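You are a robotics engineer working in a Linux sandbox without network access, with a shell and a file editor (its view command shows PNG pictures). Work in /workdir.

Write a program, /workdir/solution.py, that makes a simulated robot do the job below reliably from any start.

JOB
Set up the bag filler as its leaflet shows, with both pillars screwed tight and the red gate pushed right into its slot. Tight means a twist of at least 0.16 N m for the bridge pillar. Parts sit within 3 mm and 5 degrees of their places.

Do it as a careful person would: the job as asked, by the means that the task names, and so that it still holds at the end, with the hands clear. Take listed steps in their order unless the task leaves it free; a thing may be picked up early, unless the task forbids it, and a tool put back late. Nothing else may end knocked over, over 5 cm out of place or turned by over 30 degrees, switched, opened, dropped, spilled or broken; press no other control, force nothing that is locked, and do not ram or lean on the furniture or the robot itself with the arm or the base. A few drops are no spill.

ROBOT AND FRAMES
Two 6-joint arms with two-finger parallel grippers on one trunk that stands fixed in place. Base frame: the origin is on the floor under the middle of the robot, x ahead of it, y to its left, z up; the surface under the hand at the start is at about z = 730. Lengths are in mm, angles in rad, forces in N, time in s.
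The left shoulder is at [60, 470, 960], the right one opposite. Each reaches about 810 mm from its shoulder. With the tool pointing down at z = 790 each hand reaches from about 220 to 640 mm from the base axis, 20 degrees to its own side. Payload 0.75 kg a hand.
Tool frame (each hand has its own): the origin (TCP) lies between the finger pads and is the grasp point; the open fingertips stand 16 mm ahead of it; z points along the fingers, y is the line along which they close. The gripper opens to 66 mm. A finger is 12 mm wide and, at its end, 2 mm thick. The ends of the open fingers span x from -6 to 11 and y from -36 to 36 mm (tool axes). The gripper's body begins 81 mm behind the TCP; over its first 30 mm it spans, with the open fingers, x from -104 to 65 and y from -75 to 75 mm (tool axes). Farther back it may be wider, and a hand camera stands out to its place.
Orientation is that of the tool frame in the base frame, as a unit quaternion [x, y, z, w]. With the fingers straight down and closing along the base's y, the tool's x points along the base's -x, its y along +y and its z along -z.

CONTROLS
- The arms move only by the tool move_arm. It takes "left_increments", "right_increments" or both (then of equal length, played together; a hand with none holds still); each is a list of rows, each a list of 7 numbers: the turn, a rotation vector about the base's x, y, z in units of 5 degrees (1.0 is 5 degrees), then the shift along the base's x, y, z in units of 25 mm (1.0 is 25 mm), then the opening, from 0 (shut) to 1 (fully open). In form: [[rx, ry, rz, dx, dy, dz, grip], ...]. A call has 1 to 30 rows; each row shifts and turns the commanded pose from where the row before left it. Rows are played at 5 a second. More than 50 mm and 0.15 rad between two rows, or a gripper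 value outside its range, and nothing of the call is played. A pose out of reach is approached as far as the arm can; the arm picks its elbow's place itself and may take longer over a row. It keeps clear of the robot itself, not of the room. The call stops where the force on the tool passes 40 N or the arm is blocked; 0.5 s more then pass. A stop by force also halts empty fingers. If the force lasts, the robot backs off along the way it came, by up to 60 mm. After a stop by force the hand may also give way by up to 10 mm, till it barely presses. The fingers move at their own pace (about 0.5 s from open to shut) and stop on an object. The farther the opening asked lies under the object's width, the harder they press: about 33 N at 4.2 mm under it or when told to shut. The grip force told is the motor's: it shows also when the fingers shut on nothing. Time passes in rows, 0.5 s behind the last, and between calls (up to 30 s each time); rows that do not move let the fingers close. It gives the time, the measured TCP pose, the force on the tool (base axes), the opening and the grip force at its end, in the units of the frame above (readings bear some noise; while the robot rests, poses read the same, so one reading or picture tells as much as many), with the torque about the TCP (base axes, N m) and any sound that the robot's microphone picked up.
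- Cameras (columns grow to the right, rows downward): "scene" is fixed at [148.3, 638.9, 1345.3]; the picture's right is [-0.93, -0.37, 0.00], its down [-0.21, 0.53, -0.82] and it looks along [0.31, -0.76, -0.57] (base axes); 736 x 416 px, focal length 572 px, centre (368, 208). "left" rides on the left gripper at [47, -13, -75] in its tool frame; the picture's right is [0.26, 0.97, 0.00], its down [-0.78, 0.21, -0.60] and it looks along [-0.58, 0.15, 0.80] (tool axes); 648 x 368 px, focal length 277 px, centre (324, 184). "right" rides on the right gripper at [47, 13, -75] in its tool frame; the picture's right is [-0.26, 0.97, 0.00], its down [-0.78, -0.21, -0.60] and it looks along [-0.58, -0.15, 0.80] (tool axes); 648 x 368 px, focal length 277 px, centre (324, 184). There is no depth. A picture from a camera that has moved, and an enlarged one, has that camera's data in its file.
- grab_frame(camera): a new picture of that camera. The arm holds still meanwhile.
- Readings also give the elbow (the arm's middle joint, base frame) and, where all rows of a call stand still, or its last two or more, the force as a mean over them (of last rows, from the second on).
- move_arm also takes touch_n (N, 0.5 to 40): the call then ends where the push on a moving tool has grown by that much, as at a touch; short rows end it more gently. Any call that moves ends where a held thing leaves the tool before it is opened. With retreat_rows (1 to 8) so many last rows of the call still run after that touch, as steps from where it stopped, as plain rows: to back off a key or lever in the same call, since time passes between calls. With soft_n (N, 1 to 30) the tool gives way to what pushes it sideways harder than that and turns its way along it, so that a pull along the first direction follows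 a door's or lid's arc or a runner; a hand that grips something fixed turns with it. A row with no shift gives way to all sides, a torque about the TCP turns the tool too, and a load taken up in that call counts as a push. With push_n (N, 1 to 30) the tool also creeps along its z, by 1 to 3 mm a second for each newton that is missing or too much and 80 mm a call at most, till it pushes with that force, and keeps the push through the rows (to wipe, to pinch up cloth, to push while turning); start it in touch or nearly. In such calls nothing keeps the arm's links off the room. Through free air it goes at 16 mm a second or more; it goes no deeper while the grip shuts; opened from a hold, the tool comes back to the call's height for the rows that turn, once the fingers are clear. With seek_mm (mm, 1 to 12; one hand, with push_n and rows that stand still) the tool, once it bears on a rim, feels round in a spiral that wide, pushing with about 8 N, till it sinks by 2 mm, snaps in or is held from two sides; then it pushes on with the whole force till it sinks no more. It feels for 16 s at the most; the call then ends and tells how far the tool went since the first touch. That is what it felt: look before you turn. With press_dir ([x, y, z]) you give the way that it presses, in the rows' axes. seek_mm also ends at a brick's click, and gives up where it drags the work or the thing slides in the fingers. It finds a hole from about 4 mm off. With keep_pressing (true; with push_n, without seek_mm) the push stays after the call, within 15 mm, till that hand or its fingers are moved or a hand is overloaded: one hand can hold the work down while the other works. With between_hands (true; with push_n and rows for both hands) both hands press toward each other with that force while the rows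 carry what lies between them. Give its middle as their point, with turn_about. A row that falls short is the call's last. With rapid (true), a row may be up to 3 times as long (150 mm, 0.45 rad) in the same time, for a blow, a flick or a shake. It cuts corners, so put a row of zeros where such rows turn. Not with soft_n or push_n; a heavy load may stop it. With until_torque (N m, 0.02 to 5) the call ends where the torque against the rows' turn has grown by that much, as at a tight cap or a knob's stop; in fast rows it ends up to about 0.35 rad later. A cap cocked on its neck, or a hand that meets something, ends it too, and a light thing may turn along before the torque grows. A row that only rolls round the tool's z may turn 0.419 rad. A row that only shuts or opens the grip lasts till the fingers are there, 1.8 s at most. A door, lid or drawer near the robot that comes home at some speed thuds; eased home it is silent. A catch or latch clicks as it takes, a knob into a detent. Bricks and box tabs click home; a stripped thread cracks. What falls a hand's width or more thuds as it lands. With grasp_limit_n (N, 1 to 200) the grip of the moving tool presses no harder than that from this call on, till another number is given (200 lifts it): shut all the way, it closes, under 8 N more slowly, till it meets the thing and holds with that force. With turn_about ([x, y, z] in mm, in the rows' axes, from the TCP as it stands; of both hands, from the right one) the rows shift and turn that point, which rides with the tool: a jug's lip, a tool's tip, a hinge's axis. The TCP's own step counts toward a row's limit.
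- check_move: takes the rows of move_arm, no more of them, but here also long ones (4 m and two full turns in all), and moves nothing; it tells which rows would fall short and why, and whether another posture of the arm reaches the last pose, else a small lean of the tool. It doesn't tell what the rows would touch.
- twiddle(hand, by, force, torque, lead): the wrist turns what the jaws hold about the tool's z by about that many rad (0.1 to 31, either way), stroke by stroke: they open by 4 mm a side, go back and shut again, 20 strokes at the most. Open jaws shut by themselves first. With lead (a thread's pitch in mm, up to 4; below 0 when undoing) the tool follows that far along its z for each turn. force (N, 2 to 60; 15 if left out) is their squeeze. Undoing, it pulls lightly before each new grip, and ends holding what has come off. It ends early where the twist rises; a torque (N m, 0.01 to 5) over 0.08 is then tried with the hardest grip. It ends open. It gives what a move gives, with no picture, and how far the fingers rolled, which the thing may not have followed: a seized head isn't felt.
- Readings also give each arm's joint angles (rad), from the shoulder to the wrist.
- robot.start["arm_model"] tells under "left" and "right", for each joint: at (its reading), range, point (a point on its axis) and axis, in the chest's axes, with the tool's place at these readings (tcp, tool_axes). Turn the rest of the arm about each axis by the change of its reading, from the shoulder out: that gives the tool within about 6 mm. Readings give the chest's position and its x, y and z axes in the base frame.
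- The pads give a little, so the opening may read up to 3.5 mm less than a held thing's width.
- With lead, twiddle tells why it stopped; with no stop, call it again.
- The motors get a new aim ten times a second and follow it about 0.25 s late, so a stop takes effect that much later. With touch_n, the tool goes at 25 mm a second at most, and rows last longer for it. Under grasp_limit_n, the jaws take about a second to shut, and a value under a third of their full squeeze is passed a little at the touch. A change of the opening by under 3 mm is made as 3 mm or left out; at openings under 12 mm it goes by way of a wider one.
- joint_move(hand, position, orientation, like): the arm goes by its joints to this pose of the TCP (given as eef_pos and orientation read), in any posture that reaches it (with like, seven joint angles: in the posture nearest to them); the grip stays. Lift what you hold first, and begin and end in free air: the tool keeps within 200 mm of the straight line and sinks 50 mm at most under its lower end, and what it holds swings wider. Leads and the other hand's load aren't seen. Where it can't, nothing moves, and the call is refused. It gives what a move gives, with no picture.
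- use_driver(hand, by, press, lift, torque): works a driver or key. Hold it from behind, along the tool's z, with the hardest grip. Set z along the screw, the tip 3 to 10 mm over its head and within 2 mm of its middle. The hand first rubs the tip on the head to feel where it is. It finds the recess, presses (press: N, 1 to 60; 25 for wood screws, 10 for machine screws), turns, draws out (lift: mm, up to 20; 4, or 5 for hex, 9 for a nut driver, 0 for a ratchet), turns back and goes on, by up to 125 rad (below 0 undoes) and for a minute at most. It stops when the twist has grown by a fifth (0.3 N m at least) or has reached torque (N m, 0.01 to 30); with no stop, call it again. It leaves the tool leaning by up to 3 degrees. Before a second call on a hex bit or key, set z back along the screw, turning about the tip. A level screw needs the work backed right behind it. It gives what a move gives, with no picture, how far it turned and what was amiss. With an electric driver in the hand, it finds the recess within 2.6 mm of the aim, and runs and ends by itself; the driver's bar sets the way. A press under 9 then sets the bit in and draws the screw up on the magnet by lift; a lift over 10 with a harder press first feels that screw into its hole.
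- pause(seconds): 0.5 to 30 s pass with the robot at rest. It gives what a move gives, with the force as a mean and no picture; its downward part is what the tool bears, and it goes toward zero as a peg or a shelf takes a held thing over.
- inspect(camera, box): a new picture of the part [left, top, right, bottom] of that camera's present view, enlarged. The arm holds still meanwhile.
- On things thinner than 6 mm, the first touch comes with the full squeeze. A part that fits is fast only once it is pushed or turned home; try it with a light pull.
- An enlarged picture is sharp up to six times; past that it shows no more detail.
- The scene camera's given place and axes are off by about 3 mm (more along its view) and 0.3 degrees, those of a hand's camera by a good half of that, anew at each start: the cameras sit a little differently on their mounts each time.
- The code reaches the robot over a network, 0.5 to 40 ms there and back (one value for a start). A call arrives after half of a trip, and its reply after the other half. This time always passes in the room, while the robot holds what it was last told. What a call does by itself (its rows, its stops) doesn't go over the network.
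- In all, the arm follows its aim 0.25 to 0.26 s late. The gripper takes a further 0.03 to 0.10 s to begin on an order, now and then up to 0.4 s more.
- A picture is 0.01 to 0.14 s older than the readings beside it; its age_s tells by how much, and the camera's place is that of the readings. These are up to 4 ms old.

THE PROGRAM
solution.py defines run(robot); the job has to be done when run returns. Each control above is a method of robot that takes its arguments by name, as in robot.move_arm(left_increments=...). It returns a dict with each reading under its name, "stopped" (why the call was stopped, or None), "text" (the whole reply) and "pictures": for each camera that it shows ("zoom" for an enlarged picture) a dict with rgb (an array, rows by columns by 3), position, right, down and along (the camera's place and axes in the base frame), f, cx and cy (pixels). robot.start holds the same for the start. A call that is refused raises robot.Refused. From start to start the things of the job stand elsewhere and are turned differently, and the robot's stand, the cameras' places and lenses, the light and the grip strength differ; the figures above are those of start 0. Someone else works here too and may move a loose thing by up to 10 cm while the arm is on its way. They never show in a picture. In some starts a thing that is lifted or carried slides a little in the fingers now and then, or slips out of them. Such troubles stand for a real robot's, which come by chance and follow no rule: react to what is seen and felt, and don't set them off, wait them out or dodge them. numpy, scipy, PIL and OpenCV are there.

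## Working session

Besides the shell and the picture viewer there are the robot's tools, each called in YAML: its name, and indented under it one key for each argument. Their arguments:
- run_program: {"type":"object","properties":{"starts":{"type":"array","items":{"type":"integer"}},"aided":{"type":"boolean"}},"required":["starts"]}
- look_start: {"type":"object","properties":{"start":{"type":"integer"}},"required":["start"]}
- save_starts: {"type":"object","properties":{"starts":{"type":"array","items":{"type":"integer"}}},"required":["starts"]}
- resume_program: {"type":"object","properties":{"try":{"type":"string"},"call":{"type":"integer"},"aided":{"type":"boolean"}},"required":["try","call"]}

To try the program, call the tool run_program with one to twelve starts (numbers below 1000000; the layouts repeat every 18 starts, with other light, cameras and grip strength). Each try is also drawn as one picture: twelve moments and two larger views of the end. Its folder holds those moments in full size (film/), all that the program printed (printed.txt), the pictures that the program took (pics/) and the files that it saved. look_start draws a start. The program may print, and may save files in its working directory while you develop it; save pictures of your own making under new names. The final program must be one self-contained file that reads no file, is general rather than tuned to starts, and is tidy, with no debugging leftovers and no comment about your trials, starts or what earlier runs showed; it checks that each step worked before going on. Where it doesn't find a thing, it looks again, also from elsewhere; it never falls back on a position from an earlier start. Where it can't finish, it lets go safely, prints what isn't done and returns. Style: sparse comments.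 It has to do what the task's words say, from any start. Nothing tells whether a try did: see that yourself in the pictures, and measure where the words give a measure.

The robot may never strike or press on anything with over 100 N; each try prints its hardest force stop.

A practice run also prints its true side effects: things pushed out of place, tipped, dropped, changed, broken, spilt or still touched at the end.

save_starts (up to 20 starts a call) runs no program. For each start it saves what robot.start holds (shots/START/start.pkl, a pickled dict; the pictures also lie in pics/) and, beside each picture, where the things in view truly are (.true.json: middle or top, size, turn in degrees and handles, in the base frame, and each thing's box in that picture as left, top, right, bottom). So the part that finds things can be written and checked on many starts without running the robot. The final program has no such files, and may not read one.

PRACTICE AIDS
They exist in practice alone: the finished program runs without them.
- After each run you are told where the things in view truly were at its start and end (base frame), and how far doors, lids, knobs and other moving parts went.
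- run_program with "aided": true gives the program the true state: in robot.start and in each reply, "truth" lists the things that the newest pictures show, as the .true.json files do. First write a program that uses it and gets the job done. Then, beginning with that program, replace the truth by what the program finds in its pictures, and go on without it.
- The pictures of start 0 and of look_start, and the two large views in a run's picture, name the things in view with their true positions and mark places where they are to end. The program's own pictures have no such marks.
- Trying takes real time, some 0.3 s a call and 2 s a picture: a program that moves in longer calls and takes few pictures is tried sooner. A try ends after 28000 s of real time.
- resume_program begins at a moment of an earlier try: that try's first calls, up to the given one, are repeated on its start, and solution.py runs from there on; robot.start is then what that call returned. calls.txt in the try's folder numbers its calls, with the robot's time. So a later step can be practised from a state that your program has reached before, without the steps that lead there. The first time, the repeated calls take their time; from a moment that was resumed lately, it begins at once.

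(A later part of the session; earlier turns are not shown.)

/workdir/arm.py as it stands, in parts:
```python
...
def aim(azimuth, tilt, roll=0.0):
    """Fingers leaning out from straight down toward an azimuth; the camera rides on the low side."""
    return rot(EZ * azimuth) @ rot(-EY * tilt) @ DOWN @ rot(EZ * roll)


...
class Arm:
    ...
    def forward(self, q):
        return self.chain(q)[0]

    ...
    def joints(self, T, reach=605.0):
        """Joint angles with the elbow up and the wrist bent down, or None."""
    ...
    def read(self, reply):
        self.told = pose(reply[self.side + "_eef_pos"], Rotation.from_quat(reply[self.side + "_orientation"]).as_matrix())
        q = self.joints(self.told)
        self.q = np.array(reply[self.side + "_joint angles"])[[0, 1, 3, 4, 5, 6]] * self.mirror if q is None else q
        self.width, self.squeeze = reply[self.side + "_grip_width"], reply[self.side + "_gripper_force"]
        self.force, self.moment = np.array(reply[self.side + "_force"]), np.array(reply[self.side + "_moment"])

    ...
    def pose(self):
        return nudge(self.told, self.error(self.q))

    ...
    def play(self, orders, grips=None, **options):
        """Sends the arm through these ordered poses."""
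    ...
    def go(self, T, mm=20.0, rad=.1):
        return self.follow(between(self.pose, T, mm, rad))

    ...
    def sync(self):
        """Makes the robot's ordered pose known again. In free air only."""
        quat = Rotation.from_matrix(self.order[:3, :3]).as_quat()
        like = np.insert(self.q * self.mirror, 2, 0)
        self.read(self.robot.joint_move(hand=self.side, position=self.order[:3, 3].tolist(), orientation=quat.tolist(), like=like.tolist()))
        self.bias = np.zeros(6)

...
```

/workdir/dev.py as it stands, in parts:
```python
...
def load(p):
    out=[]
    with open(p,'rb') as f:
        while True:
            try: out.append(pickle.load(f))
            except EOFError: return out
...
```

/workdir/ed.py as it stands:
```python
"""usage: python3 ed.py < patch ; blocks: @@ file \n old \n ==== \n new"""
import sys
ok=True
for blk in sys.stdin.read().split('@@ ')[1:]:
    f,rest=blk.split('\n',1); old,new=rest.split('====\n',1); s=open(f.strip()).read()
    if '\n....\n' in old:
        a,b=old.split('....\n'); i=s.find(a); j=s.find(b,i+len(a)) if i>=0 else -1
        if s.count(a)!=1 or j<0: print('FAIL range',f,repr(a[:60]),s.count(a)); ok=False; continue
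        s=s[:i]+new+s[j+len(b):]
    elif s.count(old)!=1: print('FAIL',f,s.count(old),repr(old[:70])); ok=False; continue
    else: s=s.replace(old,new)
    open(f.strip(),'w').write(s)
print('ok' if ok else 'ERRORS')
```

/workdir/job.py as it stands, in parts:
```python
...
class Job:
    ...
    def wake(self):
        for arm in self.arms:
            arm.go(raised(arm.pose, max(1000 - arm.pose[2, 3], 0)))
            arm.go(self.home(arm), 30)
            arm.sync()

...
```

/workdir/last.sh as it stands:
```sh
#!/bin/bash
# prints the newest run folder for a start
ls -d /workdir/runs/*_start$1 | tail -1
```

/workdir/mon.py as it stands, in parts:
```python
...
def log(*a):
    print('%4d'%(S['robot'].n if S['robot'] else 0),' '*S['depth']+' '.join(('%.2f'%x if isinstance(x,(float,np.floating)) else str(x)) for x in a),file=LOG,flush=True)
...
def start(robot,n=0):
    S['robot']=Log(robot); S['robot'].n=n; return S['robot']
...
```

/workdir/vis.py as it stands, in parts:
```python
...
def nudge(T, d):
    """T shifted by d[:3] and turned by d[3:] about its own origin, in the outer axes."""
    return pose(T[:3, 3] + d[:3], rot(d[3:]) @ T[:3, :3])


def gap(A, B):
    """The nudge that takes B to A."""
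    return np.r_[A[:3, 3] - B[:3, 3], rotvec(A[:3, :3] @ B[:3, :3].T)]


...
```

```bash
cd /workdir && cat $(./last.sh 3)/mon.txt
```

```text
   9 GO 0 [ 1.26 -0.22  0.84  0.06  0.01 -0.13]
   9 square 0 [-0.04  0.69  0.84  0.06  0.01 -0.13]
  11 settle 2 [-0.21  0.43  4.75  0.35 -0.22 -0.08]
  21   glide xy [0.6  1.27 0.85 0.68 1.62 0.92 0.36 0.58 1.1  1.05] z [ 6.1  7.  11.4 12.8 13.2 18.1 19.  22.8 24.7 27.3] rot 0.53
  24 GO 0 [ 0.26  1.4   0.05 -0.01  0.08  0.04]
  24 square 0 [ 0.62  1.7   0.05 -0.01  0.08  0.04]
  29 settle 5 [ 0.19 -0.05  5.45  0.34 -0.34 -0.36]
  39   glide xy [0.85 1.8  0.94 1.14 1.57 0.18 0.83 0.54 0.88 0.68] z [ 6.7  6.8 12.8 15.1 17.5 18.5 21.7 24.7 24.8 27.5] rot 0.63
  42 GO 1 [ 0.32 -0.62  0.31  0.05  0.02 -0.  ]
  42 square 0 [ 0.16 -1.1   0.31  0.05  0.02 -0.  ]
  44 settle 2 [-0.22  0.4   1.41  0.09 -0.1   0.25]
  54   glide xy [0.8  0.73 0.62 0.55 1.01 0.31 0.29 1.39 0.52 0.23] z [ 2.6  6.2  8.5 10.9 14.3 16.4 18.4 19.7 23.4 25.7] rot 0.56
  57 GO 1 [ 1.01 -0.09 -1.14 -0.02 -0.14  0.25]
  57 square 0 [ 0.23 -0.35 -1.14 -0.02 -0.14  0.25]
  57 settle 0 [ 0.23 -0.35 -1.14 -0.02 -0.14  0.25]
  67   glide xy [0.45 0.77 0.53 0.31 0.58 1.38 2.1  2.32 0.64 1.12] z [ 2.2  4.3  7.7  9.7 13.3 16.6 18.9 23.1 26.2 28.1] rot 1.03
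  70 GO 2 [ 1.37 -0.53 -0.15 -0.14 -0.01  0.06]
  71 square 1 [0.26 0.71 2.05 0.19 0.06 0.09]
  74 settle 3 [ 0.29 -0.07  4.15  0.34 -0.15  0.23]
  84   glide xy [0.18 0.62 2.14 1.23 0.49 0.25 0.59 0.91 1.04 0.75] z [ 6.2  7.6  8.2 10.4 12.3 16.2 18.4 21.8 24.3 26.7] rot 0.59
  87 GO 2 [-0.17  0.36 -0.28  0.38 -0.26  0.12]
  87 square 0 [ 0.04  0.57 -0.28  0.38 -0.26  0.12]
  92 settle 5 [-0.46  0.06  4.02  0.27 -0.27 -0.03]
 102   glide xy [0.31 0.64 1.74 0.57 0.48 0.62 0.81 0.37 0.51 0.64] z [ 5.3  6.7  7.5  9.7 12.1 14.3 17.7 19.9 22.6 26. ] rot 0.59
 105 GO 3 [ 0.41  0.36 -0.21 -0.34  0.23 -0.11]
 105 square 0 [ 2.45  1.01 -0.21 -0.34  0.23 -0.11]
 107 settle 2 [-0.11  0.44  3.48 -0.11  0.   -0.11]
 117   glide xy [0.68 1.36 0.91 1.44 0.62 0.55 0.97 1.46 0.88 0.51] z [ 5.5  6.3  7.7 10.1 12.4 14.5 17.6 21.6 23.9 25.9] rot 0.53
 120 GO 3 [-0.9   1.53  0.12  0.34  0.    0.11]
 120 square 0 [-0.73  1.64  0.12  0.34  0.    0.11]
 124 settle 4 [-0.41 -0.23  1.41  0.46 -0.11 -0.34]
 134   glide xy [1.41 1.77 0.98 0.86 0.96 0.99 1.56 1.03 0.53 0.7 ] z [ 2.1  3.8  6.5  9.4 11.5 14.8 18.1 20.7 23.2 25.7] rot 0.71
 137 GO 4 [ 0.42  0.43  0.43  0.   -0.28  0.  ]
 137 square 0 [-0.52  0.34  0.43  0.   -0.28  0.  ]
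 140 settle 3 [-0.19 -0.33  4.63  0.23 -0.51  0.03]
 150   glide xy [0.61 0.69 0.69 0.15 0.63 1.34 1.48 0.6  2.09 0.78] z [ 5.  11.4 11.7 13.9 16.3 24.  24.1 24.7 24.3 33.4] rot 1.10
 153 GO 4 [ 0.52 -0.82  0.75 -0.02 -0.39  0.11]
 153 square 0 [ 1.11  0.07  0.75 -0.02 -0.39  0.11]
 163 settle 10 [ 0.43  0.22  8.45  0.32 -0.51  0.16]
 173   glide xy [1.92 1.46 1.06 0.96 0.98 2.27 1.56 1.51 0.33 2.16] z [ 2.9 15.1 15.  12.9 20.8 15.6 28.5 28.7 25.9 24.4] rot 0.91
```

```bash
cd /workdir && ls runs/018_start3 runs/017_start3; cut -c1-170 runs/018_start3/mon.txt | head -100; grep -a -m3 "" runs/020_start3/printed.txt; python3 -c "
from dev import *
L=load('runs/020_start3/log.pkl')
for n,k,r in L[150:154]: print(n,k,r['text'])"
```

```text
runs/017_start3:
calls.txt
film
film.png
log.pkl
mon.txt
pics
printed.txt
solution.py

runs/018_start3:
calls.txt
film
film.png
log.pkl
mon.txt
pics
printed.txt
solution.py
  15 A 0 6 [  1.7   1.1   0.9   2.2   1.8   1.0   0.5]
  18 B 0 2 [  1.1   1.2   0.4]
  26 C 0 7 [  1.4   0.7   0.6   0.7   0.7   1.7   1.4   0.4]
  35 D 0 8 [  1.3   1.0   1.0   1.0   0.9   0.8   0.9   1.3   0.2]
  40 A 0 4 [  1.3   1.0   3.1   0.7   0.5]
  42 B 0 1 [  0.8   0.4]
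  48 C 0 5 [  0.9   0.9   1.2   0.8   1.6   0.4]
  59 D 0 10 [  1.3   1.7   0.9   1.5   1.1   1.0   0.8   0.5   0.6   0.4   0.2]
  70 A 0 10 [  1.3   1.9   1.0   2.7   2.0   1.8   0.6   0.8   2.7   1.7   0.8]
  72 B 0 1 [  1.0   0.1]
  83 C 0 10 [  2.1   1.3   0.8   0.9   0.9   0.8   0.7   0.7   1.5   0.6   0.4]
  91 D 0 7 [  1.3   0.9   1.1   1.5   1.5   2.2   0.9   0.3]
  94 A 0 2 [  2.1   0.1   0.2]
  96 B 0 1 [  1.3   0.3]
 100 C 0 3 [  0.5   0.6   0.7   0.5]
 111 D 0 10 [  1.4   0.7   1.0   0.7   0.9   0.7   0.9   2.1   1.0   1.2   2.0]
 113 A 0 1 [  1.9   0.3]
 124 B 0 10 [  0.8   1.0   0.6   0.8   1.9   0.8   0.4   1.0   0.6   1.2   1.1]
 135 C 0 10 [  3.0   0.9   0.9   1.2   1.5   1.1   1.4   1.1   0.7   0.6   0.5]
 138 D 0 2 [  1.1   1.0   0.4]
 143 A 0 4 [  1.8   2.7   1.9   4.0   0.4]
 154 B 0 10 [  1.0   1.0   0.4   0.6   1.3   0.7   1.6   0.8   0.8   1.1   1.8]
 162 C 0 7 [  1.0   0.8   0.6   0.9   0.8   0.6   2.0   0.1]
 171 D 0 8 [  2.0   2.3   1.3   1.3   0.9   0.8   1.2   0.9   0.3]
 178 A 1 4 [  1.8   0.7   0.9   0.7   0.1]
 182 B 1 3 [  0.8   0.9   1.2   0.5]
 184 C 1 1 [  0.7   0.5]
 186 D 1 1 [  1.0   0.3]
 187 A 1 0 [  0.2]
 198 B 1 10 [  1.7   0.7   0.8   1.2   1.3   1.9   2.4   1.6   0.5   1.1   0.8]
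 209 C 1 10 [  2.7   1.6   1.4   1.9   1.6   1.5   1.7   0.3   0.3   0.2   0.2]
 217 D 1 7 [  1.1   0.6   1.1   2.1   1.2   1.8   0.6   0.2]
 228 A 1 10 [  1.2   2.8   1.3   1.4   0.9   0.8   0.5   0.6   1.3   1.0   1.3]
 239 B 1 10 [  2.3   1.6   0.4   1.3   0.8   0.9   0.6   0.9   1.5   0.9   0.6]
 250 C 1 10 [  1.0   1.3   1.3   1.1   0.7   0.3   0.2   0.3   0.4   1.4   0.5]
 261 D 1 10 [  1.0   1.4   0.9   0.8   0.4   0.6   0.7   0.6   0.6   0.7   0.3]
 270 A 1 8 [  0.6   0.7   0.6   0.6   0.6   1.5   1.7   2.0   0.4]
 281 B 1 10 [  0.6   0.6   0.7   1.5   1.7   0.7   0.7   1.3   1.2   1.0   0.9]
 292 C 1 10 [  1.6   1.4   1.1   0.3   0.3   0.3   0.2   0.4   1.8   0.9   0.6]
 302 D 1 9 [  0.9   1.9   0.9   1.0   0.8   1.5   1.1   1.6   1.5   0.3]
 311 A 1 8 [  0.9   3.4   1.4   1.5   1.3   0.8   0.5   1.4   0.3]
 322 B 1 10 [  0.7   0.9   0.9   1.1   0.6   0.6   0.6   0.6   0.5   0.4   0.4]
 325 C 1 2 [  2.5   0.7   0.2]
 328 D 1 2 [  0.7   1.3   0.1]
 329 A 1 0 [  0.1]
 330 B 1 0 [  0.5]
 332 C 1 1 [  0.7   0.4]
 337 D 1 4 [  1.4   1.8   0.7   0.6   0.5]
 340 A 2 0 [  0.3]
 351 B 2 10 [  0.8   0.8   0.6   1.7   1.1   0.7   0.3   0.3   0.4   1.6   1.8]
 362 C 2 10 [  1.2   1.2   1.0   1.2   1.8   2.2   0.8   1.6   0.7   0.7   0.6]
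 373 D 2 10 [  0.8   1.9   2.9   1.7   1.0   1.0   1.1   0.9   0.6   1.4   0.7]
 384 A 2 10 [  2.1   1.3   0.7   0.4   0.8   0.8   0.9   2.3   0.6   0.6   0.7]
 395 B 2 10 [  1.1   1.2   0.8   0.2   1.0   0.7   1.1   1.8   1.6   1.3   1.0]
 406 C 2 10 [  0.9   1.1   0.7   0.7   0.2   0.2   0.3   0.3   0.3   0.2   0.2]
 417 D 2 10 [  1.4   1.5   0.8   0.5   1.2   1.6   1.5   1.4   1.6   1.5   1.6]
 425 A 2 7 [  1.2   1.3   0.8   0.9   1.0   0.5   0.6   0.3]
 436 B 2 10 [  2.0   1.1   1.1   0.0   0.0   0.9   0.9   0.8   1.1   0.9   2.8]
 443 C 2 6 [  2.0   2.6   0.8   1.2   0.4   0.3   0.1]
 454 D 2 10 [  1.2   2.7   0.4   0.6   1.0   1.8   1.4   0.5   1.5   1.2   0.4]
 462 A 2 7 [  0.5   0.5   0.6   1.1   0.6   0.6   0.7   0.2]
 470 B 2 7 [  0.5   1.6   1.1   1.6   1.9   1.3   1.2   0.4]
 481 C 2 10 [  0.9   1.3   1.7   0.3   0.2   0.8   0.6   0.5   1.6   1.2   0.5]
 492 D 2 10 [  2.8   1.1   1.0   1.0   1.0   2.8   1.4   1.4   1.5   0.7   2.4]
 494 A 2 1 [  0.7   0.1]
 505 B 2 10 [  0.7   0.9   0.9   0.9   0.6   1.0   0.8   1.2   1.4   0.7   1.3]
 516 C 2 10 [  1.2   0.8   0.8   1.3   0.4   0.2   0.2   1.5   0.7   1.0   1.3]
 518 D 2 1 [  2.0   0.4]
 524 A 2 5 [  1.9   0.8   0.6   0.8   0.5   0.2]
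 533 B 2 8 [  2.6   1.0   0.9   1.2   1.0   0.8   2.3   1.7   0.1]
 544 C 2 10 [  1.2   1.5   1.8   0.4   0.8   0.8   0.6   3.1   0.7   1.2   1.2]
 547 D 2 2 [  2.1   1.3   0.1]
 547 ('A', 0) [6, 4, 10, 2, 1, 4] 4.50
 547 ('A', 1) [4, 0, 10, 8, 8, 0] 5.00
 547 ('A', 2) [0, 10, 7, 7, 1, 5] 5.00
 547 ('B', 0) [2, 1, 1, 1, 10, 10] 4.17
 547 ('B', 1) [3, 10, 10, 10, 10, 0] 7.17
 547 ('B', 2) [10, 10, 10, 7, 10, 8] 9.17
 547 ('C', 0) [7, 5, 10, 3, 10, 7] 7.00
 547 ('C', 1) [1, 10, 10, 10, 2, 1] 5.67
 547 ('C', 2) [10, 10, 6, 10, 10, 10] 9.33
 547 ('D', 0) [8, 10, 7, 10, 2, 8] 7.50
 547 ('D', 1) [1, 7, 10, 9, 2, 4] 5.50
 547 ('D', 2) [10, 10, 10, 10, 1, 2] 7.17
move_arm {'right_increments': [[0.0, 0.0, 0.0, -0.051515149925351125, -0.09216511263759736, -0.1, 1.0]]} t: 137.7
left_eef_pos: [297.7, 410.6, 1011.0]
left_orientation: [0.0, 1.0, -0.001, 0.001]
left_force: [0.0, 0.5, 0.1]
left_moment: [-0.01, 0.0, 0.01]
left_grip_width: 66.0
left_gripper_force: 0.0
left_joint angles: [0.243, -0.363, 0.0, 2.105, 0.002, 1.4, 0.241]
left_elbow: [11.0, 482.1, 1262.0]
right_eef_pos: [443.6, -5.7, 866.0]
right_orientation: [-0.003, 0.99, -0.005, 0.143]
right_force: [4.9, 7.0, 1.0]
right_moment: [-0.14, 0.17, -0.04]
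right_grip_width: 66.0
right_gripper_force: 0.1
right_joint angles: [0.958, 0.904, 0.0, 0.805, -0.25, 1.283, 1.005]
right_elbow: [216.0, -247.1, 1099.0]
right joints allow a turn about the tool's z of: [1.92, -4.014]
chest position: [-0.1, -0.0, 959.9]
chest axes: [[1.0, 0.0, 0.0], [0.0, 1.0, 0.0], [0.0, 0.0, 1.0]]
move_arm {'right_increments': [[0.2272235081112318, -0.08578407132254567, 0.04173295247138501, 0.04404123823301689, 0.0963146928072403, 0.5318900845367444, 1.0], [0.06671579013455185, -0.06176897078961464, -0.014247988028083764, 0.008988606608629652, -0.11067436167954643, 0.8399070407148019, 1.0], [0.03951551269691805, -0.022090121498480633, -0.013910259598395125, -0.015666721668389984, -0.11192563162162222, 0.74025873316446, 1.0], [0.029007946764799505, -0.03691612140535483, -0.013058278780094476, -0.006250733699828288, -0.11889210399099102, 0.7430017331686213, 1.0], [0.029011686523102355, -0.03691866888706428, -0.013014454520413556, -0.006666871689574237, -0.11915255939006628, 0.7426364892798483, 1.0]]} t: 139.2
left_eef_pos: [297.7, 410.6, 1011.0]
left_orientation: [0.0, 1.0, -0.001, 0.001]
left_force: [0.2, 1.2, 0.6]
left_moment: [-0.01, -0.01, 0.04]
left_grip_width: 66.0
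left_gripper_force: 0.0
left_joint angles: [0.243, -0.363, 0.0, 2.105, 0.002, 1.4, 0.241]
left_elbow: [11.0, 482.1, 1262.0]
right_eef_pos: [444.5, -13.4, 940.3]
right_orientation: [-0.001, 0.989, -0.001, 0.146]
right_force: [2.3, 2.5, -3.7]
right_moment: [0.14, -0.19, 0.04]
right_grip_width: 66.0
right_gripper_force: 0.0
right_joint angles: [0.949, 0.833, 0.0, 0.695, -0.239, 1.447, 0.958]
right_elbow: [212.2, -256.9, 1118.2]
right joints allow a turn about the tool's z of: [2.094, -4.014]
chest position: [-0.1, -0.0, 959.9]
chest axes: [[1.0, 0.0, 0.0], [0.0, 1.0, 0.0], [0.0, 0.0, 1.0]]
joint_move {'hand': 'right', 'position': [447.15709389100766, -13.394989258262196, 968.8633719311144], 'orientation': [0.0034942376546121603, 0.9862600725715047, 0.020446472689996394, 0.16389265178463755], 'like': [0.9498130916238083, 0.833787855891803, 0.0, 0.6901752300466801, -0.24005588151660887, 1.4487449356103514, 0.9568929655421546]} t: 139.9
left_eef_pos: [297.7, 410.6, 1011.0]
left_orientation: [0.0, 1.0, -0.001, 0.001]
left_force: [-0.4, 0.7, 0.3]
left_moment: [-0.02, 0.01, 0.03]
left_grip_width: 66.0
left_gripper_force: 0.0
left_joint angles: [0.243, -0.363, 0.0, 2.105, 0.002, 1.4, 0.241]
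left_elbow: [11.0, 482.1, 1262.0]
right_eef_pos: [444.5, -13.7, 942.0]
right_orientation: [0.0, 0.989, 0.0, 0.147]
right_force: [8.0, 11.8, 0.2]
right_moment: [-0.11, 0.14, -0.04]
right_grip_width: 66.0
right_gripper_force: 0.1
right_joint angles: [0.949, 0.829, 0.0, 0.693, -0.239, 1.447, 0.958]
right_elbow: [212.1, -257.1, 1119.1]
chest position: [-0.1, -0.0, 959.9]
chest axes: [[1.0, 0.0, 0.0], [0.0, 1.0, 0.0], [0.0, 0.0, 1.0]]
move_arm {'right_increments': [[-0.23891058693757852, 0.23345649553799652, -0.02096765978236508, -0.020246008837377757, 0.05461872839643043, -0.6700542362731858, 1.0], [-0.010545425637180868, 0.00213208995014523, -0.008158670209344162, 0.07931602658221436, 0.08715481697908174, -0.3211836542420633, 1.0], [-0.015365287397283194, -0.0299535069074338, -0.0015391714424299312, 0.08076954673505725, 0.07164930484260502, -0.25716697175632364, 1.0], [-0.0058022440192792395, -0.01663852110278129, -0.000405237120448424, 0.07185723871536538, 0.07816390486637935, -0.2598728761943403, 1.0], [0.00027648266394274035, -0.008178200459936, 0.00010889425042723475, 0.06618039747089596, 0.08222490492683306, -0.2616204962677193, 1.0], [0.0002748949939520989, -0.008180921225036194, 8.320372322291248e-05, 0.06611978003269087, 0.08213060381515877, -0.26162415031955333, 1.0], [0.00027279725959226665, -0.008184413688912944, 5.553757674248885e-05, 0.06605415248470309, 0.08202784672885045, -0.2616255870190935, 1.0], [0.00027014213238590727, -0.008188750726520729, 2.540820404979292e-05, 0.06598219805187683, 0.08191459208838157, -0.2616249430332982, 1.0]]} t: 142.1
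left_eef_pos: [297.7, 410.6, 1011.0]
left_orientation: [0.0, 1.0, -0.001, 0.001]
left_force: [-0.4, -0.7, -0.5]
left_moment: [-0.01, -0.02, 0.03]
left_grip_width: 66.0
left_gripper_force: 0.0
left_joint angles: [0.243, -0.363, 0.0, 2.105, 0.002, 1.4, 0.241]
left_elbow: [11.0, 482.1, 1262.0]
right_eef_pos: [455.3, 1.1, 895.2]
right_orientation: [0.001, 0.989, 0.0, 0.146]
right_force: [-8.3, -11.8, -0.4]
right_moment: [-0.14, 0.17, -0.09]
right_grip_width: 66.0
right_gripper_force: 0.0
right_joint angles: [0.949, 0.958, 0.0, 0.604, -0.239, 1.412, 0.969]
right_elbow: [223.0, -243.0, 1084.1]
right joints allow a turn about the tool's z of: [2.094, -4.014]
chest position: [-0.1, -0.0, 959.9]
chest axes: [[1.0, 0.0, 0.0], [0.0, 1.0, 0.0], [0.0, 0.0, 1.0]]
```

```bash
cd /workdir && cat > solution.py <<'EOF'
import sys; sys.path.insert(0,'/workdir')
from mon import *
np.set_printoptions(precision=1,suppress=True,linewidth=220,formatter={'float':lambda v:'%5.1f'%v})
def run(robot):
    job=Job(start(robot)); job.wake(); a=job.arms[1]
    a.go(pose((400,-130,880),aim(.8,.1))); a.sync(); r=a.play([a.order]); o0=a.order
    Q=lambda r:np.array(r['right_joint angles'])[[0,1,3,4,5,6]]*a.mirror*1e3
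    j0=a.joints(o0); back=np.array([12,50,30,25,25,25])/1e3
    def step(tag,j):
        r=a.play([a.forward(j-back)]*2+[a.forward(j-back*f) for f in (.5,.25,0)]); e=Q(r)-j*1e3
        r2=a.robot.pause(seconds=1)
        log('%-8s'%tag,'o',(j-j0)*1e3,'q-o',e,'later',Q(r2)-Q(r),r['right_eef_pos'],r['right_force'],r['right_moment'])
    for k in range(6): step('same',j0)
    for k in range(20): step('roll',j0+np.eye(6)[5]*.002*k)
    for k in range(16): step('pitch',j0+np.eye(6)[4]*.002*k)
    for k in range(16): step('elbow',j0+np.eye(6)[2]*.002*k)
EOF
```

```text
(no output)
```

run_program:
  starts: [3]
  aided: true

```text
start 3: the program ran to its end; ended at 191 s after 125 calls; force stops 0; side effects: none; picture: runs/021_start3/film.png
truly, at the start (base frame, mm): catch cup middle [370.0, 153.0, 758.0], turned -90.0 degrees; hopper bridge middle [320.0, 0.0, 760.0], turned -90.0 degrees; slide gate middle [356.0, 228.0, 763.0], turned -90.0 degrees; button hopper middle [490.0, -190.0, 782.0], turned -90.0 degrees; hopper cover middle [350.0, -190.0, 754.0], turned -90.0 degrees; bridge pillar middle [500.0, 215.0, 788.0], turned -90.0 degrees; bridge pillar middle [500.0, 155.0, 788.0], turned -90.0 degrees; filler board middle [400.0, 0.0, 744.0], turned -90.0 degrees; filler base middle [460.0, 0.0, 753.0], turned -90.0 degrees; bag filler leaflet middle [696.0, 85.0, 863.0], turned -85.0 degrees
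truly, at the end (base frame, mm): catch cup middle [370.0, 153.0, 758.0], turned -90.0 degrees; hopper bridge middle [320.0, 0.0, 760.0], turned -90.0 degrees; slide gate middle [356.0, 228.0, 763.0], turned -90.0 degrees; button hopper middle [490.0, -190.0, 782.0], turned -90.0 degrees; hopper cover middle [350.0, -190.0, 754.0], turned -90.0 degrees; bridge pillar middle [500.0, 215.0, 788.0], turned -90.0 degrees; bridge pillar middle [500.0, 155.0, 788.0], turned -90.0 degrees; filler board middle [400.0, 0.0, 744.0], turned -90.0 degrees; filler base middle [460.0, 0.0, 753.0], turned -90.0 degrees; bag filler leaflet middle [696.0, 85.0, 863.0], turned -85.0 degrees
```

```bash
cd /workdir && cat $(./last.sh 3)/mon.txt
```

```text
  11 same     o [  0.0   0.0   0.0   0.0   0.0   0.0] q-o [ -4.4   6.2   1.7  -1.6  -6.2  -0.3] later [  2.0   0.0   0.0   0.0   0.0   2.0] [404.0, -127.5, 883.4] [-0.1, 0.9, 2.5] [0.11, -0.19, 0.02]
  13 same     o [  0.0   0.0   0.0   0.0   0.0   0.0] q-o [ -1.4   1.2   5.7  -4.6  -0.2  -0.3] later [  0.0   2.0   0.0   3.0   0.0   0.0] [402.2, -128.2, 884.2] [0.8, -0.4, 3.0] [0.03, -0.09, 0.03]
  15 same     o [  0.0   0.0   0.0   0.0   0.0   0.0] q-o [ -2.4   6.2   0.7  -2.6  -0.2  -2.3] later [  0.0   0.0   0.0   1.0   0.0   0.0] [402.8, -127.5, 883.5] [-0.2, 0.0, 1.8] [0.12, -0.24, 0.05]
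  17 same     o [  0.0   0.0   0.0   0.0   0.0   0.0] q-o [ -4.4   8.2  -1.3  -2.6   0.8  -2.3] later [  0.0   0.0   2.0   0.0   0.0   0.0] [403.9, -128.3, 882.7] [-1.1, -0.9, 1.7] [0.12, -0.22, 0.07]
  19 same     o [  0.0   0.0   0.0   0.0   0.0   0.0] q-o [ -2.4   5.2   1.7  -4.6  -2.2   1.7] later [  1.0   1.0   2.0   2.0   2.0   0.0] [402.9, -127.8, 884.1] [0.1, -0.2, 2.8] [-0.01, -0.12, 0.01]
  21 same     o [  0.0   0.0   0.0   0.0   0.0   0.0] q-o [ -4.4   8.2  -1.3   0.4  -2.2  -5.3] later [  2.0   2.0   2.0   0.0   0.0   5.0] [403.7, -127.1, 883.5] [0.2, -0.7, 1.5] [0.13, -0.22, 0.03]
  23 roll     o [  0.0   0.0   0.0   0.0   0.0   0.0] q-o [ -1.4   6.2   5.7  -2.6  -4.2   1.7] later [  0.0   2.0   0.0   0.0   0.0   0.0] [401.9, -127.4, 882.1] [0.5, 1.5, 3.4] [-0.13, 0.16, 0.01]
  25 roll     o [  0.0   0.0   0.0   0.0   0.0   2.0] q-o [ -2.4   5.2   1.7  -2.6  -2.2  -4.3] later [  0.0   0.0   2.0   0.0   0.0   0.0] [403.1, -127.6, 883.8] [0.1, 0.3, 3.7] [0.0, -0.08, 0.05]
  27 roll     o [  0.0   0.0   0.0   0.0   0.0   4.0] q-o [ -4.4   5.2  -1.3   0.4  -2.2  -6.3] later [  0.0   1.0   2.0   0.0   0.0   0.0] [403.9, -127.3, 884.3] [0.5, -0.9, 3.0] [0.12, -0.17, 0.03]
  29 roll     o [  0.0   0.0   0.0   0.0   0.0   6.0] q-o [ -1.4   8.2  -6.3  -6.6   2.8  -1.3] later [  2.0   2.0   1.0   0.0   0.0   0.0] [403.9, -126.2, 884.3] [0.1, -0.7, 0.6] [0.11, -0.19, 0.07]
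  31 roll     o [  0.0   0.0   0.0   0.0   0.0   8.0] q-o [ -2.4  11.2 -10.3  -1.6   0.8  -1.3] later [  1.0   0.0   4.0   0.0   0.0   0.0] [404.7, -125.5, 883.7] [1.1, 0.3, 2.1] [0.12, -0.22, 0.02]
  33 roll     o [  0.0   0.0   0.0   0.0   0.0  10.0] q-o [ -4.4  13.2 -12.3  -2.6   2.8  -3.3] later [  0.0   2.0   2.0   0.0   0.0   0.0] [405.6, -126.4, 883.3] [0.6, -0.9, 2.5] [0.1, -0.2, -0.01]
  35 roll     o [  0.0   0.0   0.0   0.0   0.0  12.0] q-o [ -2.4  11.2  -5.3  -2.6  -2.2  -7.3] later [  0.0   2.0   2.0   0.0   0.0   0.0] [404.4, -126.7, 882.4] [0.4, 0.9, 2.4] [-0.02, -0.04, 0.02]
  37 roll     o [  0.0   0.0   0.0   0.0   0.0  14.0] q-o [ -2.4  13.2  -6.3  -1.6   4.8  -7.3] later [  0.0   0.0   0.0   0.0   2.0   0.0] [403.2, -126.9, 882.2] [-2.2, -2.8, 1.2] [0.11, -0.19, 0.04]
  39 roll     o [  0.0   0.0   0.0   0.0   0.0  16.0] q-o [ -4.4   8.2  -3.3  -2.6   0.8  -4.3] later [  0.0   0.0   2.0   1.0   0.0   0.0] [404.0, -127.5, 884.0] [0.8, 0.2, 2.1] [-0.07, 0.0, 0.0]
  41 roll     o [  0.0   0.0   0.0   0.0   0.0  18.0] q-o [ -2.4  11.2 -12.3   0.4   4.8  -8.3] later [  0.0   0.0   2.0   0.0   0.0   0.0] [404.6, -125.9, 884.1] [0.9, -0.8, 2.3] [0.16, -0.19, 0.01]
  43 roll     o [  0.0   0.0   0.0   0.0   0.0  20.0] q-o [ -2.4  13.2 -13.3  -4.6   6.8  -3.3] later [  0.0   0.0   1.0   2.0   1.0   2.0] [405.2, -126.6, 884.1] [-1.7, -1.7, 1.9] [0.07, -0.21, -0.01]
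  45 roll     o [  0.0   0.0   0.0   0.0   0.0  22.0] q-o [ -6.4  15.2 -17.3  -2.6   9.8  -3.3] later [  2.0   0.0   2.0   1.0   0.0   0.0] [405.7, -126.8, 884.2] [0.0, -0.8, 1.6] [-0.02, -0.12, 0.06]
  47 roll     o [  0.0   0.0   0.0   0.0   0.0  24.0] q-o [ -1.4  17.2 -17.3  -1.6   9.8  -3.3] later [  0.0   1.0   0.0   2.0   4.0   0.0] [404.3, -125.3, 882.9] [-2.7, -3.2, 0.8] [0.14, -0.22, 0.03]
  49 roll     o [  0.0   0.0   0.0   0.0   0.0  26.0] q-o [ -1.4  13.2 -12.3  -2.6   4.8  -2.3] later [  0.0   2.0   2.0   1.0   0.0   0.0] [404.1, -125.9, 883.2] [0.8, 0.0, 2.9] [0.0, -0.12, 0.03]
  51 roll     o [  0.0   0.0   0.0   0.0   0.0  28.0] q-o [ -4.4  11.2  -8.3  -2.6   2.8  -7.3] later [  0.0   0.0   2.0   1.0   0.0   0.0] [404.6, -127.0, 883.3] [0.3, -0.2, 2.6] [0.01, -0.07, 0.05]
  53 roll     o [  0.0   0.0   0.0   0.0   0.0  30.0] q-o [  0.6  17.2 -17.3  -4.6   7.8   4.7] later [  0.0   1.0   2.0   3.0   0.0  -6.0] [404.5, -124.9, 883.5] [0.3, -0.3, 2.4] [0.08, -0.21, 0.06]
  55 roll     o [  0.0   0.0   0.0   0.0   0.0  32.0] q-o [ -1.4  15.2 -17.3  -2.6   6.8  -4.3] later [  0.0   2.0   0.0   0.0   0.0   0.0] [404.9, -124.6, 883.8] [0.3, 0.4, 2.4] [0.08, -0.16, 0.03]
  57 roll     o [  0.0   0.0   0.0   0.0   0.0  34.0] q-o [ -1.4  18.2 -15.3  -2.6   4.8   0.7] later [  0.0   2.0   0.0   0.0   3.0   0.0] [404.7, -125.0, 882.3] [-1.4, -2.0, 1.0] [0.15, -0.15, -0.01]
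  59 roll     o [  0.0   0.0   0.0   0.0   0.0  36.0] q-o [ -2.4  17.2 -19.3  -2.6   9.8  -1.3] later [  0.0   0.0   2.0   0.0   0.0   0.0] [405.6, -125.8, 883.6] [-1.0, -1.8, 1.6] [0.16, -0.13, -0.01]
  61 roll     o [  0.0   0.0   0.0   0.0   0.0  38.0] q-o [ -2.4  17.2 -17.3  -2.6   7.8  -3.3] later [  0.0   0.0   2.0   0.0   0.0   0.0] [405.1, -125.4, 883.8] [1.4, 0.7, 2.0] [-0.07, -0.09, 0.03]
  63 pitch    o [  0.0   0.0   0.0   0.0   0.0   0.0] q-o [ -2.4  17.2 -19.3  -2.6   7.8  -4.3] later [  0.0   0.0   0.0   0.0   0.0   0.0] [405.7, -125.0, 884.1] [2.1, 0.2, 1.6] [0.11, -0.23, 0.02]
  65 pitch    o [  0.0   0.0   0.0   0.0   2.0   0.0] q-o [ -4.4  13.2 -17.3  -1.6  11.8  -7.3] later [  0.0   0.0   2.0   0.0   0.0   0.0] [405.3, -126.4, 884.8] [0.5, 0.6, 2.2] [-0.16, 0.08, 0.05]
  67 pitch    o [  0.0   0.0   0.0   0.0   4.0   0.0] q-o [ -1.4  18.2 -19.3  -2.6   9.8  -5.3] later [  0.0   0.0   0.0   0.0   0.0   0.0] [404.5, -125.5, 883.2] [0.7, -0.1, 2.7] [0.01, -0.01, 0.01]
  69 pitch    o [  0.0   0.0   0.0   0.0   6.0   0.0] q-o [ -1.4  22.2 -20.3  -4.6  10.8  -0.3] later [  0.0   0.0   0.0   0.0   0.0   0.0] [404.1, -125.8, 881.6] [-1.3, -1.8, 1.4] [0.14, -0.17, 0.04]
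  71 pitch    o [  0.0   0.0   0.0   0.0   8.0   0.0] q-o [ -2.4  22.2 -27.3  -6.6  12.8  -4.3] later [  0.0   0.0   2.0   2.0   0.0   0.0] [406.1, -125.4, 883.7] [1.4, 0.0, 1.5] [0.08, -0.18, 0.01]
  73 pitch    o [  0.0   0.0   0.0   0.0  10.0   0.0] q-o [ -4.4  24.2 -27.3  -2.6  11.8  -7.3] later [  0.0   0.0   0.0   0.0   2.0   2.0] [406.3, -126.4, 883.2] [0.2, -0.2, 2.7] [0.1, -0.26, 0.03]
  75 pitch    o [  0.0   0.0   0.0   0.0  12.0   0.0] q-o [  0.6  22.2 -25.3  -4.6   9.8   1.7] later [  0.0   2.0   0.0   3.0   4.0   0.0] [404.4, -125.0, 883.2] [-0.5, -1.3, 0.3] [0.17, -0.2, 0.04]
  77 pitch    o [  0.0   0.0   0.0   0.0  14.0   0.0] q-o [ -2.4  20.2 -22.3  -1.6   4.8  -7.3] later [  0.0   0.0   0.0   0.0   0.0   0.0] [404.9, -126.1, 883.3] [0.8, 0.5, 2.3] [0.1, -0.18, 0.04]
  79 pitch    o [  0.0   0.0   0.0   0.0  16.0   0.0] q-o [ -2.4  24.2 -25.3  -1.6  14.8  -5.3] later [  0.0   0.0   0.0   2.0   0.0   0.0] [403.8, -126.7, 882.4] [-0.6, 0.2, 3.2] [0.09, -0.25, 0.05]
  81 pitch    o [  0.0   0.0   0.0   0.0  18.0   0.0] q-o [ -2.4  18.2 -17.3  -1.6   2.8  -7.3] later [  0.0   0.0   2.0   0.0   1.0   0.0] [403.5, -127.6, 882.2] [-0.3, 0.8, 2.0] [0.11, -0.22, 0.05]
  83 pitch    o [  0.0   0.0   0.0   0.0  20.0   0.0] q-o [ -2.4  18.2 -22.3  -1.6   7.8  -9.3] later [  0.0   2.0   2.0   0.0   0.0   0.0] [403.5, -127.1, 883.0] [-0.1, -0.8, 1.6] [0.06, -0.18, 0.05]
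  85 pitch    o [  0.0   0.0   0.0   0.0  22.0   0.0] q-o [ -2.4  17.2 -20.3  -4.6  12.8  -2.3] later [  0.0   1.0   0.0   5.0   1.0  -2.0] [402.4, -128.5, 883.8] [-0.8, -0.8, 2.9] [0.01, -0.1, 0.03]
  87 pitch    o [  0.0   0.0   0.0   0.0  24.0   0.0] q-o [ -2.4  18.2 -20.3  -1.6   8.8  -4.3] later [  0.0   0.0   0.0   2.0   0.0   0.0] [402.3, -127.7, 883.4] [0.6, 0.1, 2.6] [0.08, -0.21, 0.0]
  89 pitch    o [  0.0   0.0   0.0   0.0  26.0   0.0] q-o [  0.6  18.2 -22.3   0.4   9.8  -2.3] later [  0.0   2.0   0.0   4.0   2.0  -2.0] [400.9, -126.8, 883.6] [-1.5, -1.2, 1.1] [0.1, -0.22, 0.04]
  91 pitch    o [  0.0   0.0   0.0   0.0  28.0   0.0] q-o [  0.6  18.2 -22.3  -2.6   9.8  -2.3] later [  0.0   2.0   0.0   1.0   0.0  -2.0] [401.1, -127.7, 883.4] [0.3, -0.4, 2.5] [0.07, -0.17, -0.02]
  93 pitch    o [  0.0   0.0   0.0   0.0  30.0   0.0] q-o [ -2.4  18.2 -20.3  -2.6   9.8  -0.3] later [  1.0   0.0   1.0   0.0   0.0   0.0] [401.1, -129.1, 883.3] [0.7, 0.5, 2.9] [-0.04, -0.04, 0.05]
  95 elbow    o [  0.0   0.0   0.0   0.0   0.0   0.0] q-o [ -4.4  17.2 -17.3  -1.6   6.8  -9.3] later [  0.0   0.0   2.0   0.0   0.0   0.0] [405.6, -125.6, 883.4] [0.3, 0.2, 2.6] [-0.07, -0.02, 0.04]
  97 elbow    o [  0.0   0.0   2.0   0.0   0.0   0.0] q-o [ -1.4  17.2 -21.3  -2.6   9.8  -5.3] later [  0.0   1.0   0.0   0.0   0.0   0.0] [405.0, -124.7, 883.3] [1.3, 0.7, 2.4] [0.09, -0.19, 0.06]
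  99 elbow    o [  0.0   0.0   4.0   0.0   0.0   0.0] q-o [ -2.4  18.2 -26.3  -2.6  13.8  -7.3] later [  0.0   2.0   2.0   0.0   0.0   0.0] [405.7, -125.4, 883.5] [0.0, 1.0, 2.4] [0.03, -0.17, 0.02]
 101 elbow    o [  0.0   0.0   6.0   0.0   0.0   0.0] q-o [ -4.4  18.2 -16.3   0.4   9.8  -4.3] later [  2.0   2.0   0.0   0.0   2.0   0.0] [403.5, -127.2, 880.9] [-3.0, -2.2, 1.6] [0.18, -0.17, 0.01]
 103 elbow    o [  0.0   0.0   8.0   0.0   0.0   0.0] q-o [ -1.4  17.2 -20.3  -2.6  11.8  -0.3] later [  0.0   1.0   0.0   0.0   0.0   0.0] [403.1, -126.6, 881.8] [-0.2, -0.9, 2.6] [0.06, -0.02, -0.01]
 105 elbow    o [  0.0   0.0  10.0   0.0   0.0   0.0] q-o [  0.6  15.2 -13.3  -2.6   4.8   2.7] later [  0.0   0.0   0.0   0.0   0.0   0.0] [402.0, -126.8, 880.3] [-0.3, 0.4, 2.2] [0.17, -0.16, -0.03]
 107 elbow    o [  0.0   0.0  12.0   0.0   0.0   0.0] q-o [  0.6  18.2 -20.3  -6.6  11.8  -4.3] later [  0.0   0.0   2.0   2.0   0.0   0.0] [401.8, -127.5, 880.2] [-0.3, 0.4, 2.0] [0.08, -0.2, 0.05]
 109 elbow    o [  0.0   0.0  14.0   0.0   0.0   0.0] q-o [ -2.4  15.2 -15.3  -1.6   7.8  -9.3] later [  1.0   0.0   2.0   2.0   0.0   0.0] [401.4, -128.3, 879.8] [0.5, 0.1, 2.2] [-0.02, -0.08, 0.07]
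 111 elbow    o [  0.0   0.0  16.0   0.0   0.0   0.0] q-o [ -1.4  17.2 -19.3  -1.6  13.8  -2.3] later [  0.0   0.0   2.0   0.0   0.0   0.0] [400.5, -128.8, 878.9] [-0.9, -1.1, 1.0] [0.09, -0.21, 0.02]
 113 elbow    o [  0.0   0.0  18.0   0.0   0.0   0.0] q-o [ -2.4  11.2 -16.3  -2.6   9.8  -4.3] later [  0.0   2.0   2.0   0.0   2.0   0.0] [400.4, -129.8, 879.6] [0.1, -0.1, 2.3] [0.09, -0.21, 0.07]
 115 elbow    o [  0.0   0.0  20.0   0.0   0.0   0.0] q-o [ -1.4  13.2 -14.3  -2.6   7.8  -5.3] later [  2.0   0.0   3.0   0.0   0.0   1.0] [399.3, -129.5, 878.0] [1.6, 1.0, 3.8] [-0.1, -0.02, 0.05]
 117 elbow    o [  0.0   0.0  22.0   0.0   0.0   0.0] q-o [ -2.4  18.2 -20.3  -2.6   7.8  -5.3] later [  0.0   0.0   4.0   1.0   0.0   0.0] [400.5, -129.9, 876.6] [0.3, 1.0, 2.4] [-0.02, -0.07, 0.07]
 119 elbow    o [  0.0   0.0  24.0   0.0   0.0   0.0] q-o [ -2.4  20.2 -23.3  -2.6   6.8  -7.3] later [  0.0   0.0   1.0   1.0   1.0   0.0] [401.2, -129.7, 876.5] [0.0, -0.8, 2.6] [0.04, -0.16, 0.05]
 121 elbow    o [  0.0   0.0  26.0   0.0   0.0   0.0] q-o [  0.6  15.2 -13.3   2.4   4.8  -4.3] later [  0.0   3.0   0.0   0.0   3.0   2.0] [397.4, -129.7, 875.6] [0.9, -1.5, 1.7] [0.07, -0.13, 0.02]
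 123 elbow    o [  0.0   0.0  28.0   0.0   0.0   0.0] q-o [  0.6  17.2 -17.3  -4.6   7.8   2.7] later [  0.0   1.0   4.0   3.0   0.0  -1.0] [398.0, -130.7, 874.9] [0.6, 0.6, 2.5] [-0.02, -0.11, 0.03]
 125 elbow    o [  0.0   0.0  30.0   0.0   0.0   0.0] q-o [  0.6  20.2 -21.3  -4.6   4.8  -0.3] later [  0.0   0.0   4.0   0.0   2.0   2.0] [398.6, -130.6, 874.2] [0.3, 0.0, 3.1] [0.03, -0.04, 0.02]
```

```bash
cd /workdir && python3 ed.py <<'EOF'
@@ arm.py
                d = gap(step, last)
                rows.append((step, [*(d[3:] / np.radians(5)), *(d[:3] / 25), grip]))
                last = step
====
                d = np.round(gap(step, last) / ROW_UNITS, 2)
                last = nudge(last, d * ROW_UNITS)
                rows.append((last, [*d[3:], *d[:3], grip]))
@@ arm.py
RIPPLE = np.repeat([.25, .0012], 3)
====
RIPPLE = np.repeat([.25, .0012], 3)
ROW_UNITS = np.repeat([25.0, np.radians(5)], 3)
EOF
cat > solution.py <<'EOF'
import sys; sys.path.insert(0,'/workdir')
from mon import *
np.set_printoptions(precision=1,suppress=True,linewidth=220,formatter={'float':lambda v:'%5.1f'%v})
def run(robot):
    job=Job(start(robot)); job.wake(); a=job.arms[1]
    a.go(pose((400,-130,880),aim(.8,.1))); a.sync(); r=a.play([a.order]); o0=a.order
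    Q=lambda r:np.array(r['right_joint angles'])[[0,1,3,4,5,6]]*a.mirror*1e3
    j0=a.joints(o0); back=np.array([12,50,30,25,25,25])/1e3
    def show(tag,j,r): log('%-8s'%tag,r['t'],'o',(j-j0)*1e3,'q-o',Q(r)-j*1e3,r['right_eef_pos'],r['right_force'],r['right_moment'])
    def jm(j):
        T=a.forward(j); a.order=T
        r=a.robot.joint_move(hand='right',position=T[:3,3].tolist(),orientation=Ro.from_matrix(T[:3,:3]).as_quat().tolist(),like=np.insert(j*a.mirror,2,0).tolist()); a.read(r); return r
    for k in range(24): show('rows',j0,a.play([a.forward(j0-back)]*2+[a.forward(j0-back*f) for f in (.5,.25,0)]))
    for k in range(14):
        jm(j0-back); show('joint',j0,jm(j0))
    for k in range(14): show('zero',j0,a.play([a.order]))
    for k in range(20):
        j=j0+np.array([.5,0,0,0,1,1])*.001*k; show('jfine',j,jm(j))
EOF
```

```text
ok
```

run_program:
  starts: [3]
  aided: true

```text
start 3: the program ran to its end; ended at 97 s after 95 calls; force stops 0; side effects: none; picture: runs/022_start3/film.png
truly, at the start (base frame, mm): catch cup middle [370.0, 153.0, 758.0], turned -90.0 degrees; hopper bridge middle [320.0, 0.0, 760.0], turned -90.0 degrees; slide gate middle [356.0, 228.0, 763.0], turned -90.0 degrees; button hopper middle [490.0, -190.0, 782.0], turned -90.0 degrees; hopper cover middle [350.0, -190.0, 754.0], turned -90.0 degrees; bridge pillar middle [500.0, 215.0, 788.0], turned -90.0 degrees; bridge pillar middle [500.0, 155.0, 788.0], turned -90.0 degrees; filler board middle [400.0, 0.0, 744.0], turned -90.0 degrees; filler base middle [460.0, 0.0, 753.0], turned -90.0 degrees; bag filler leaflet middle [696.0, 85.0, 863.0], turned -85.0 degrees
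truly, at the end (base frame, mm): catch cup middle [370.0, 153.0, 758.0], turned -90.0 degrees; hopper bridge middle [320.0, 0.0, 760.0], turned -90.0 degrees; slide gate middle [356.0, 228.0, 763.0], turned -90.0 degrees; button hopper middle [490.0, -190.0, 782.0], turned -90.0 degrees; hopper cover middle [350.0, -190.0, 754.0], turned -90.0 degrees; bridge pillar middle [500.0, 215.0, 788.0], turned -90.0 degrees; bridge pillar middle [500.0, 155.0, 788.0], turned -90.0 degrees; filler board middle [400.0, 0.0, 744.0], turned -90.0 degrees; filler base middle [460.0, 0.0, 753.0], turned -90.0 degrees; bag filler leaflet middle [696.0, 85.0, 863.0], turned -85.0 degrees
```

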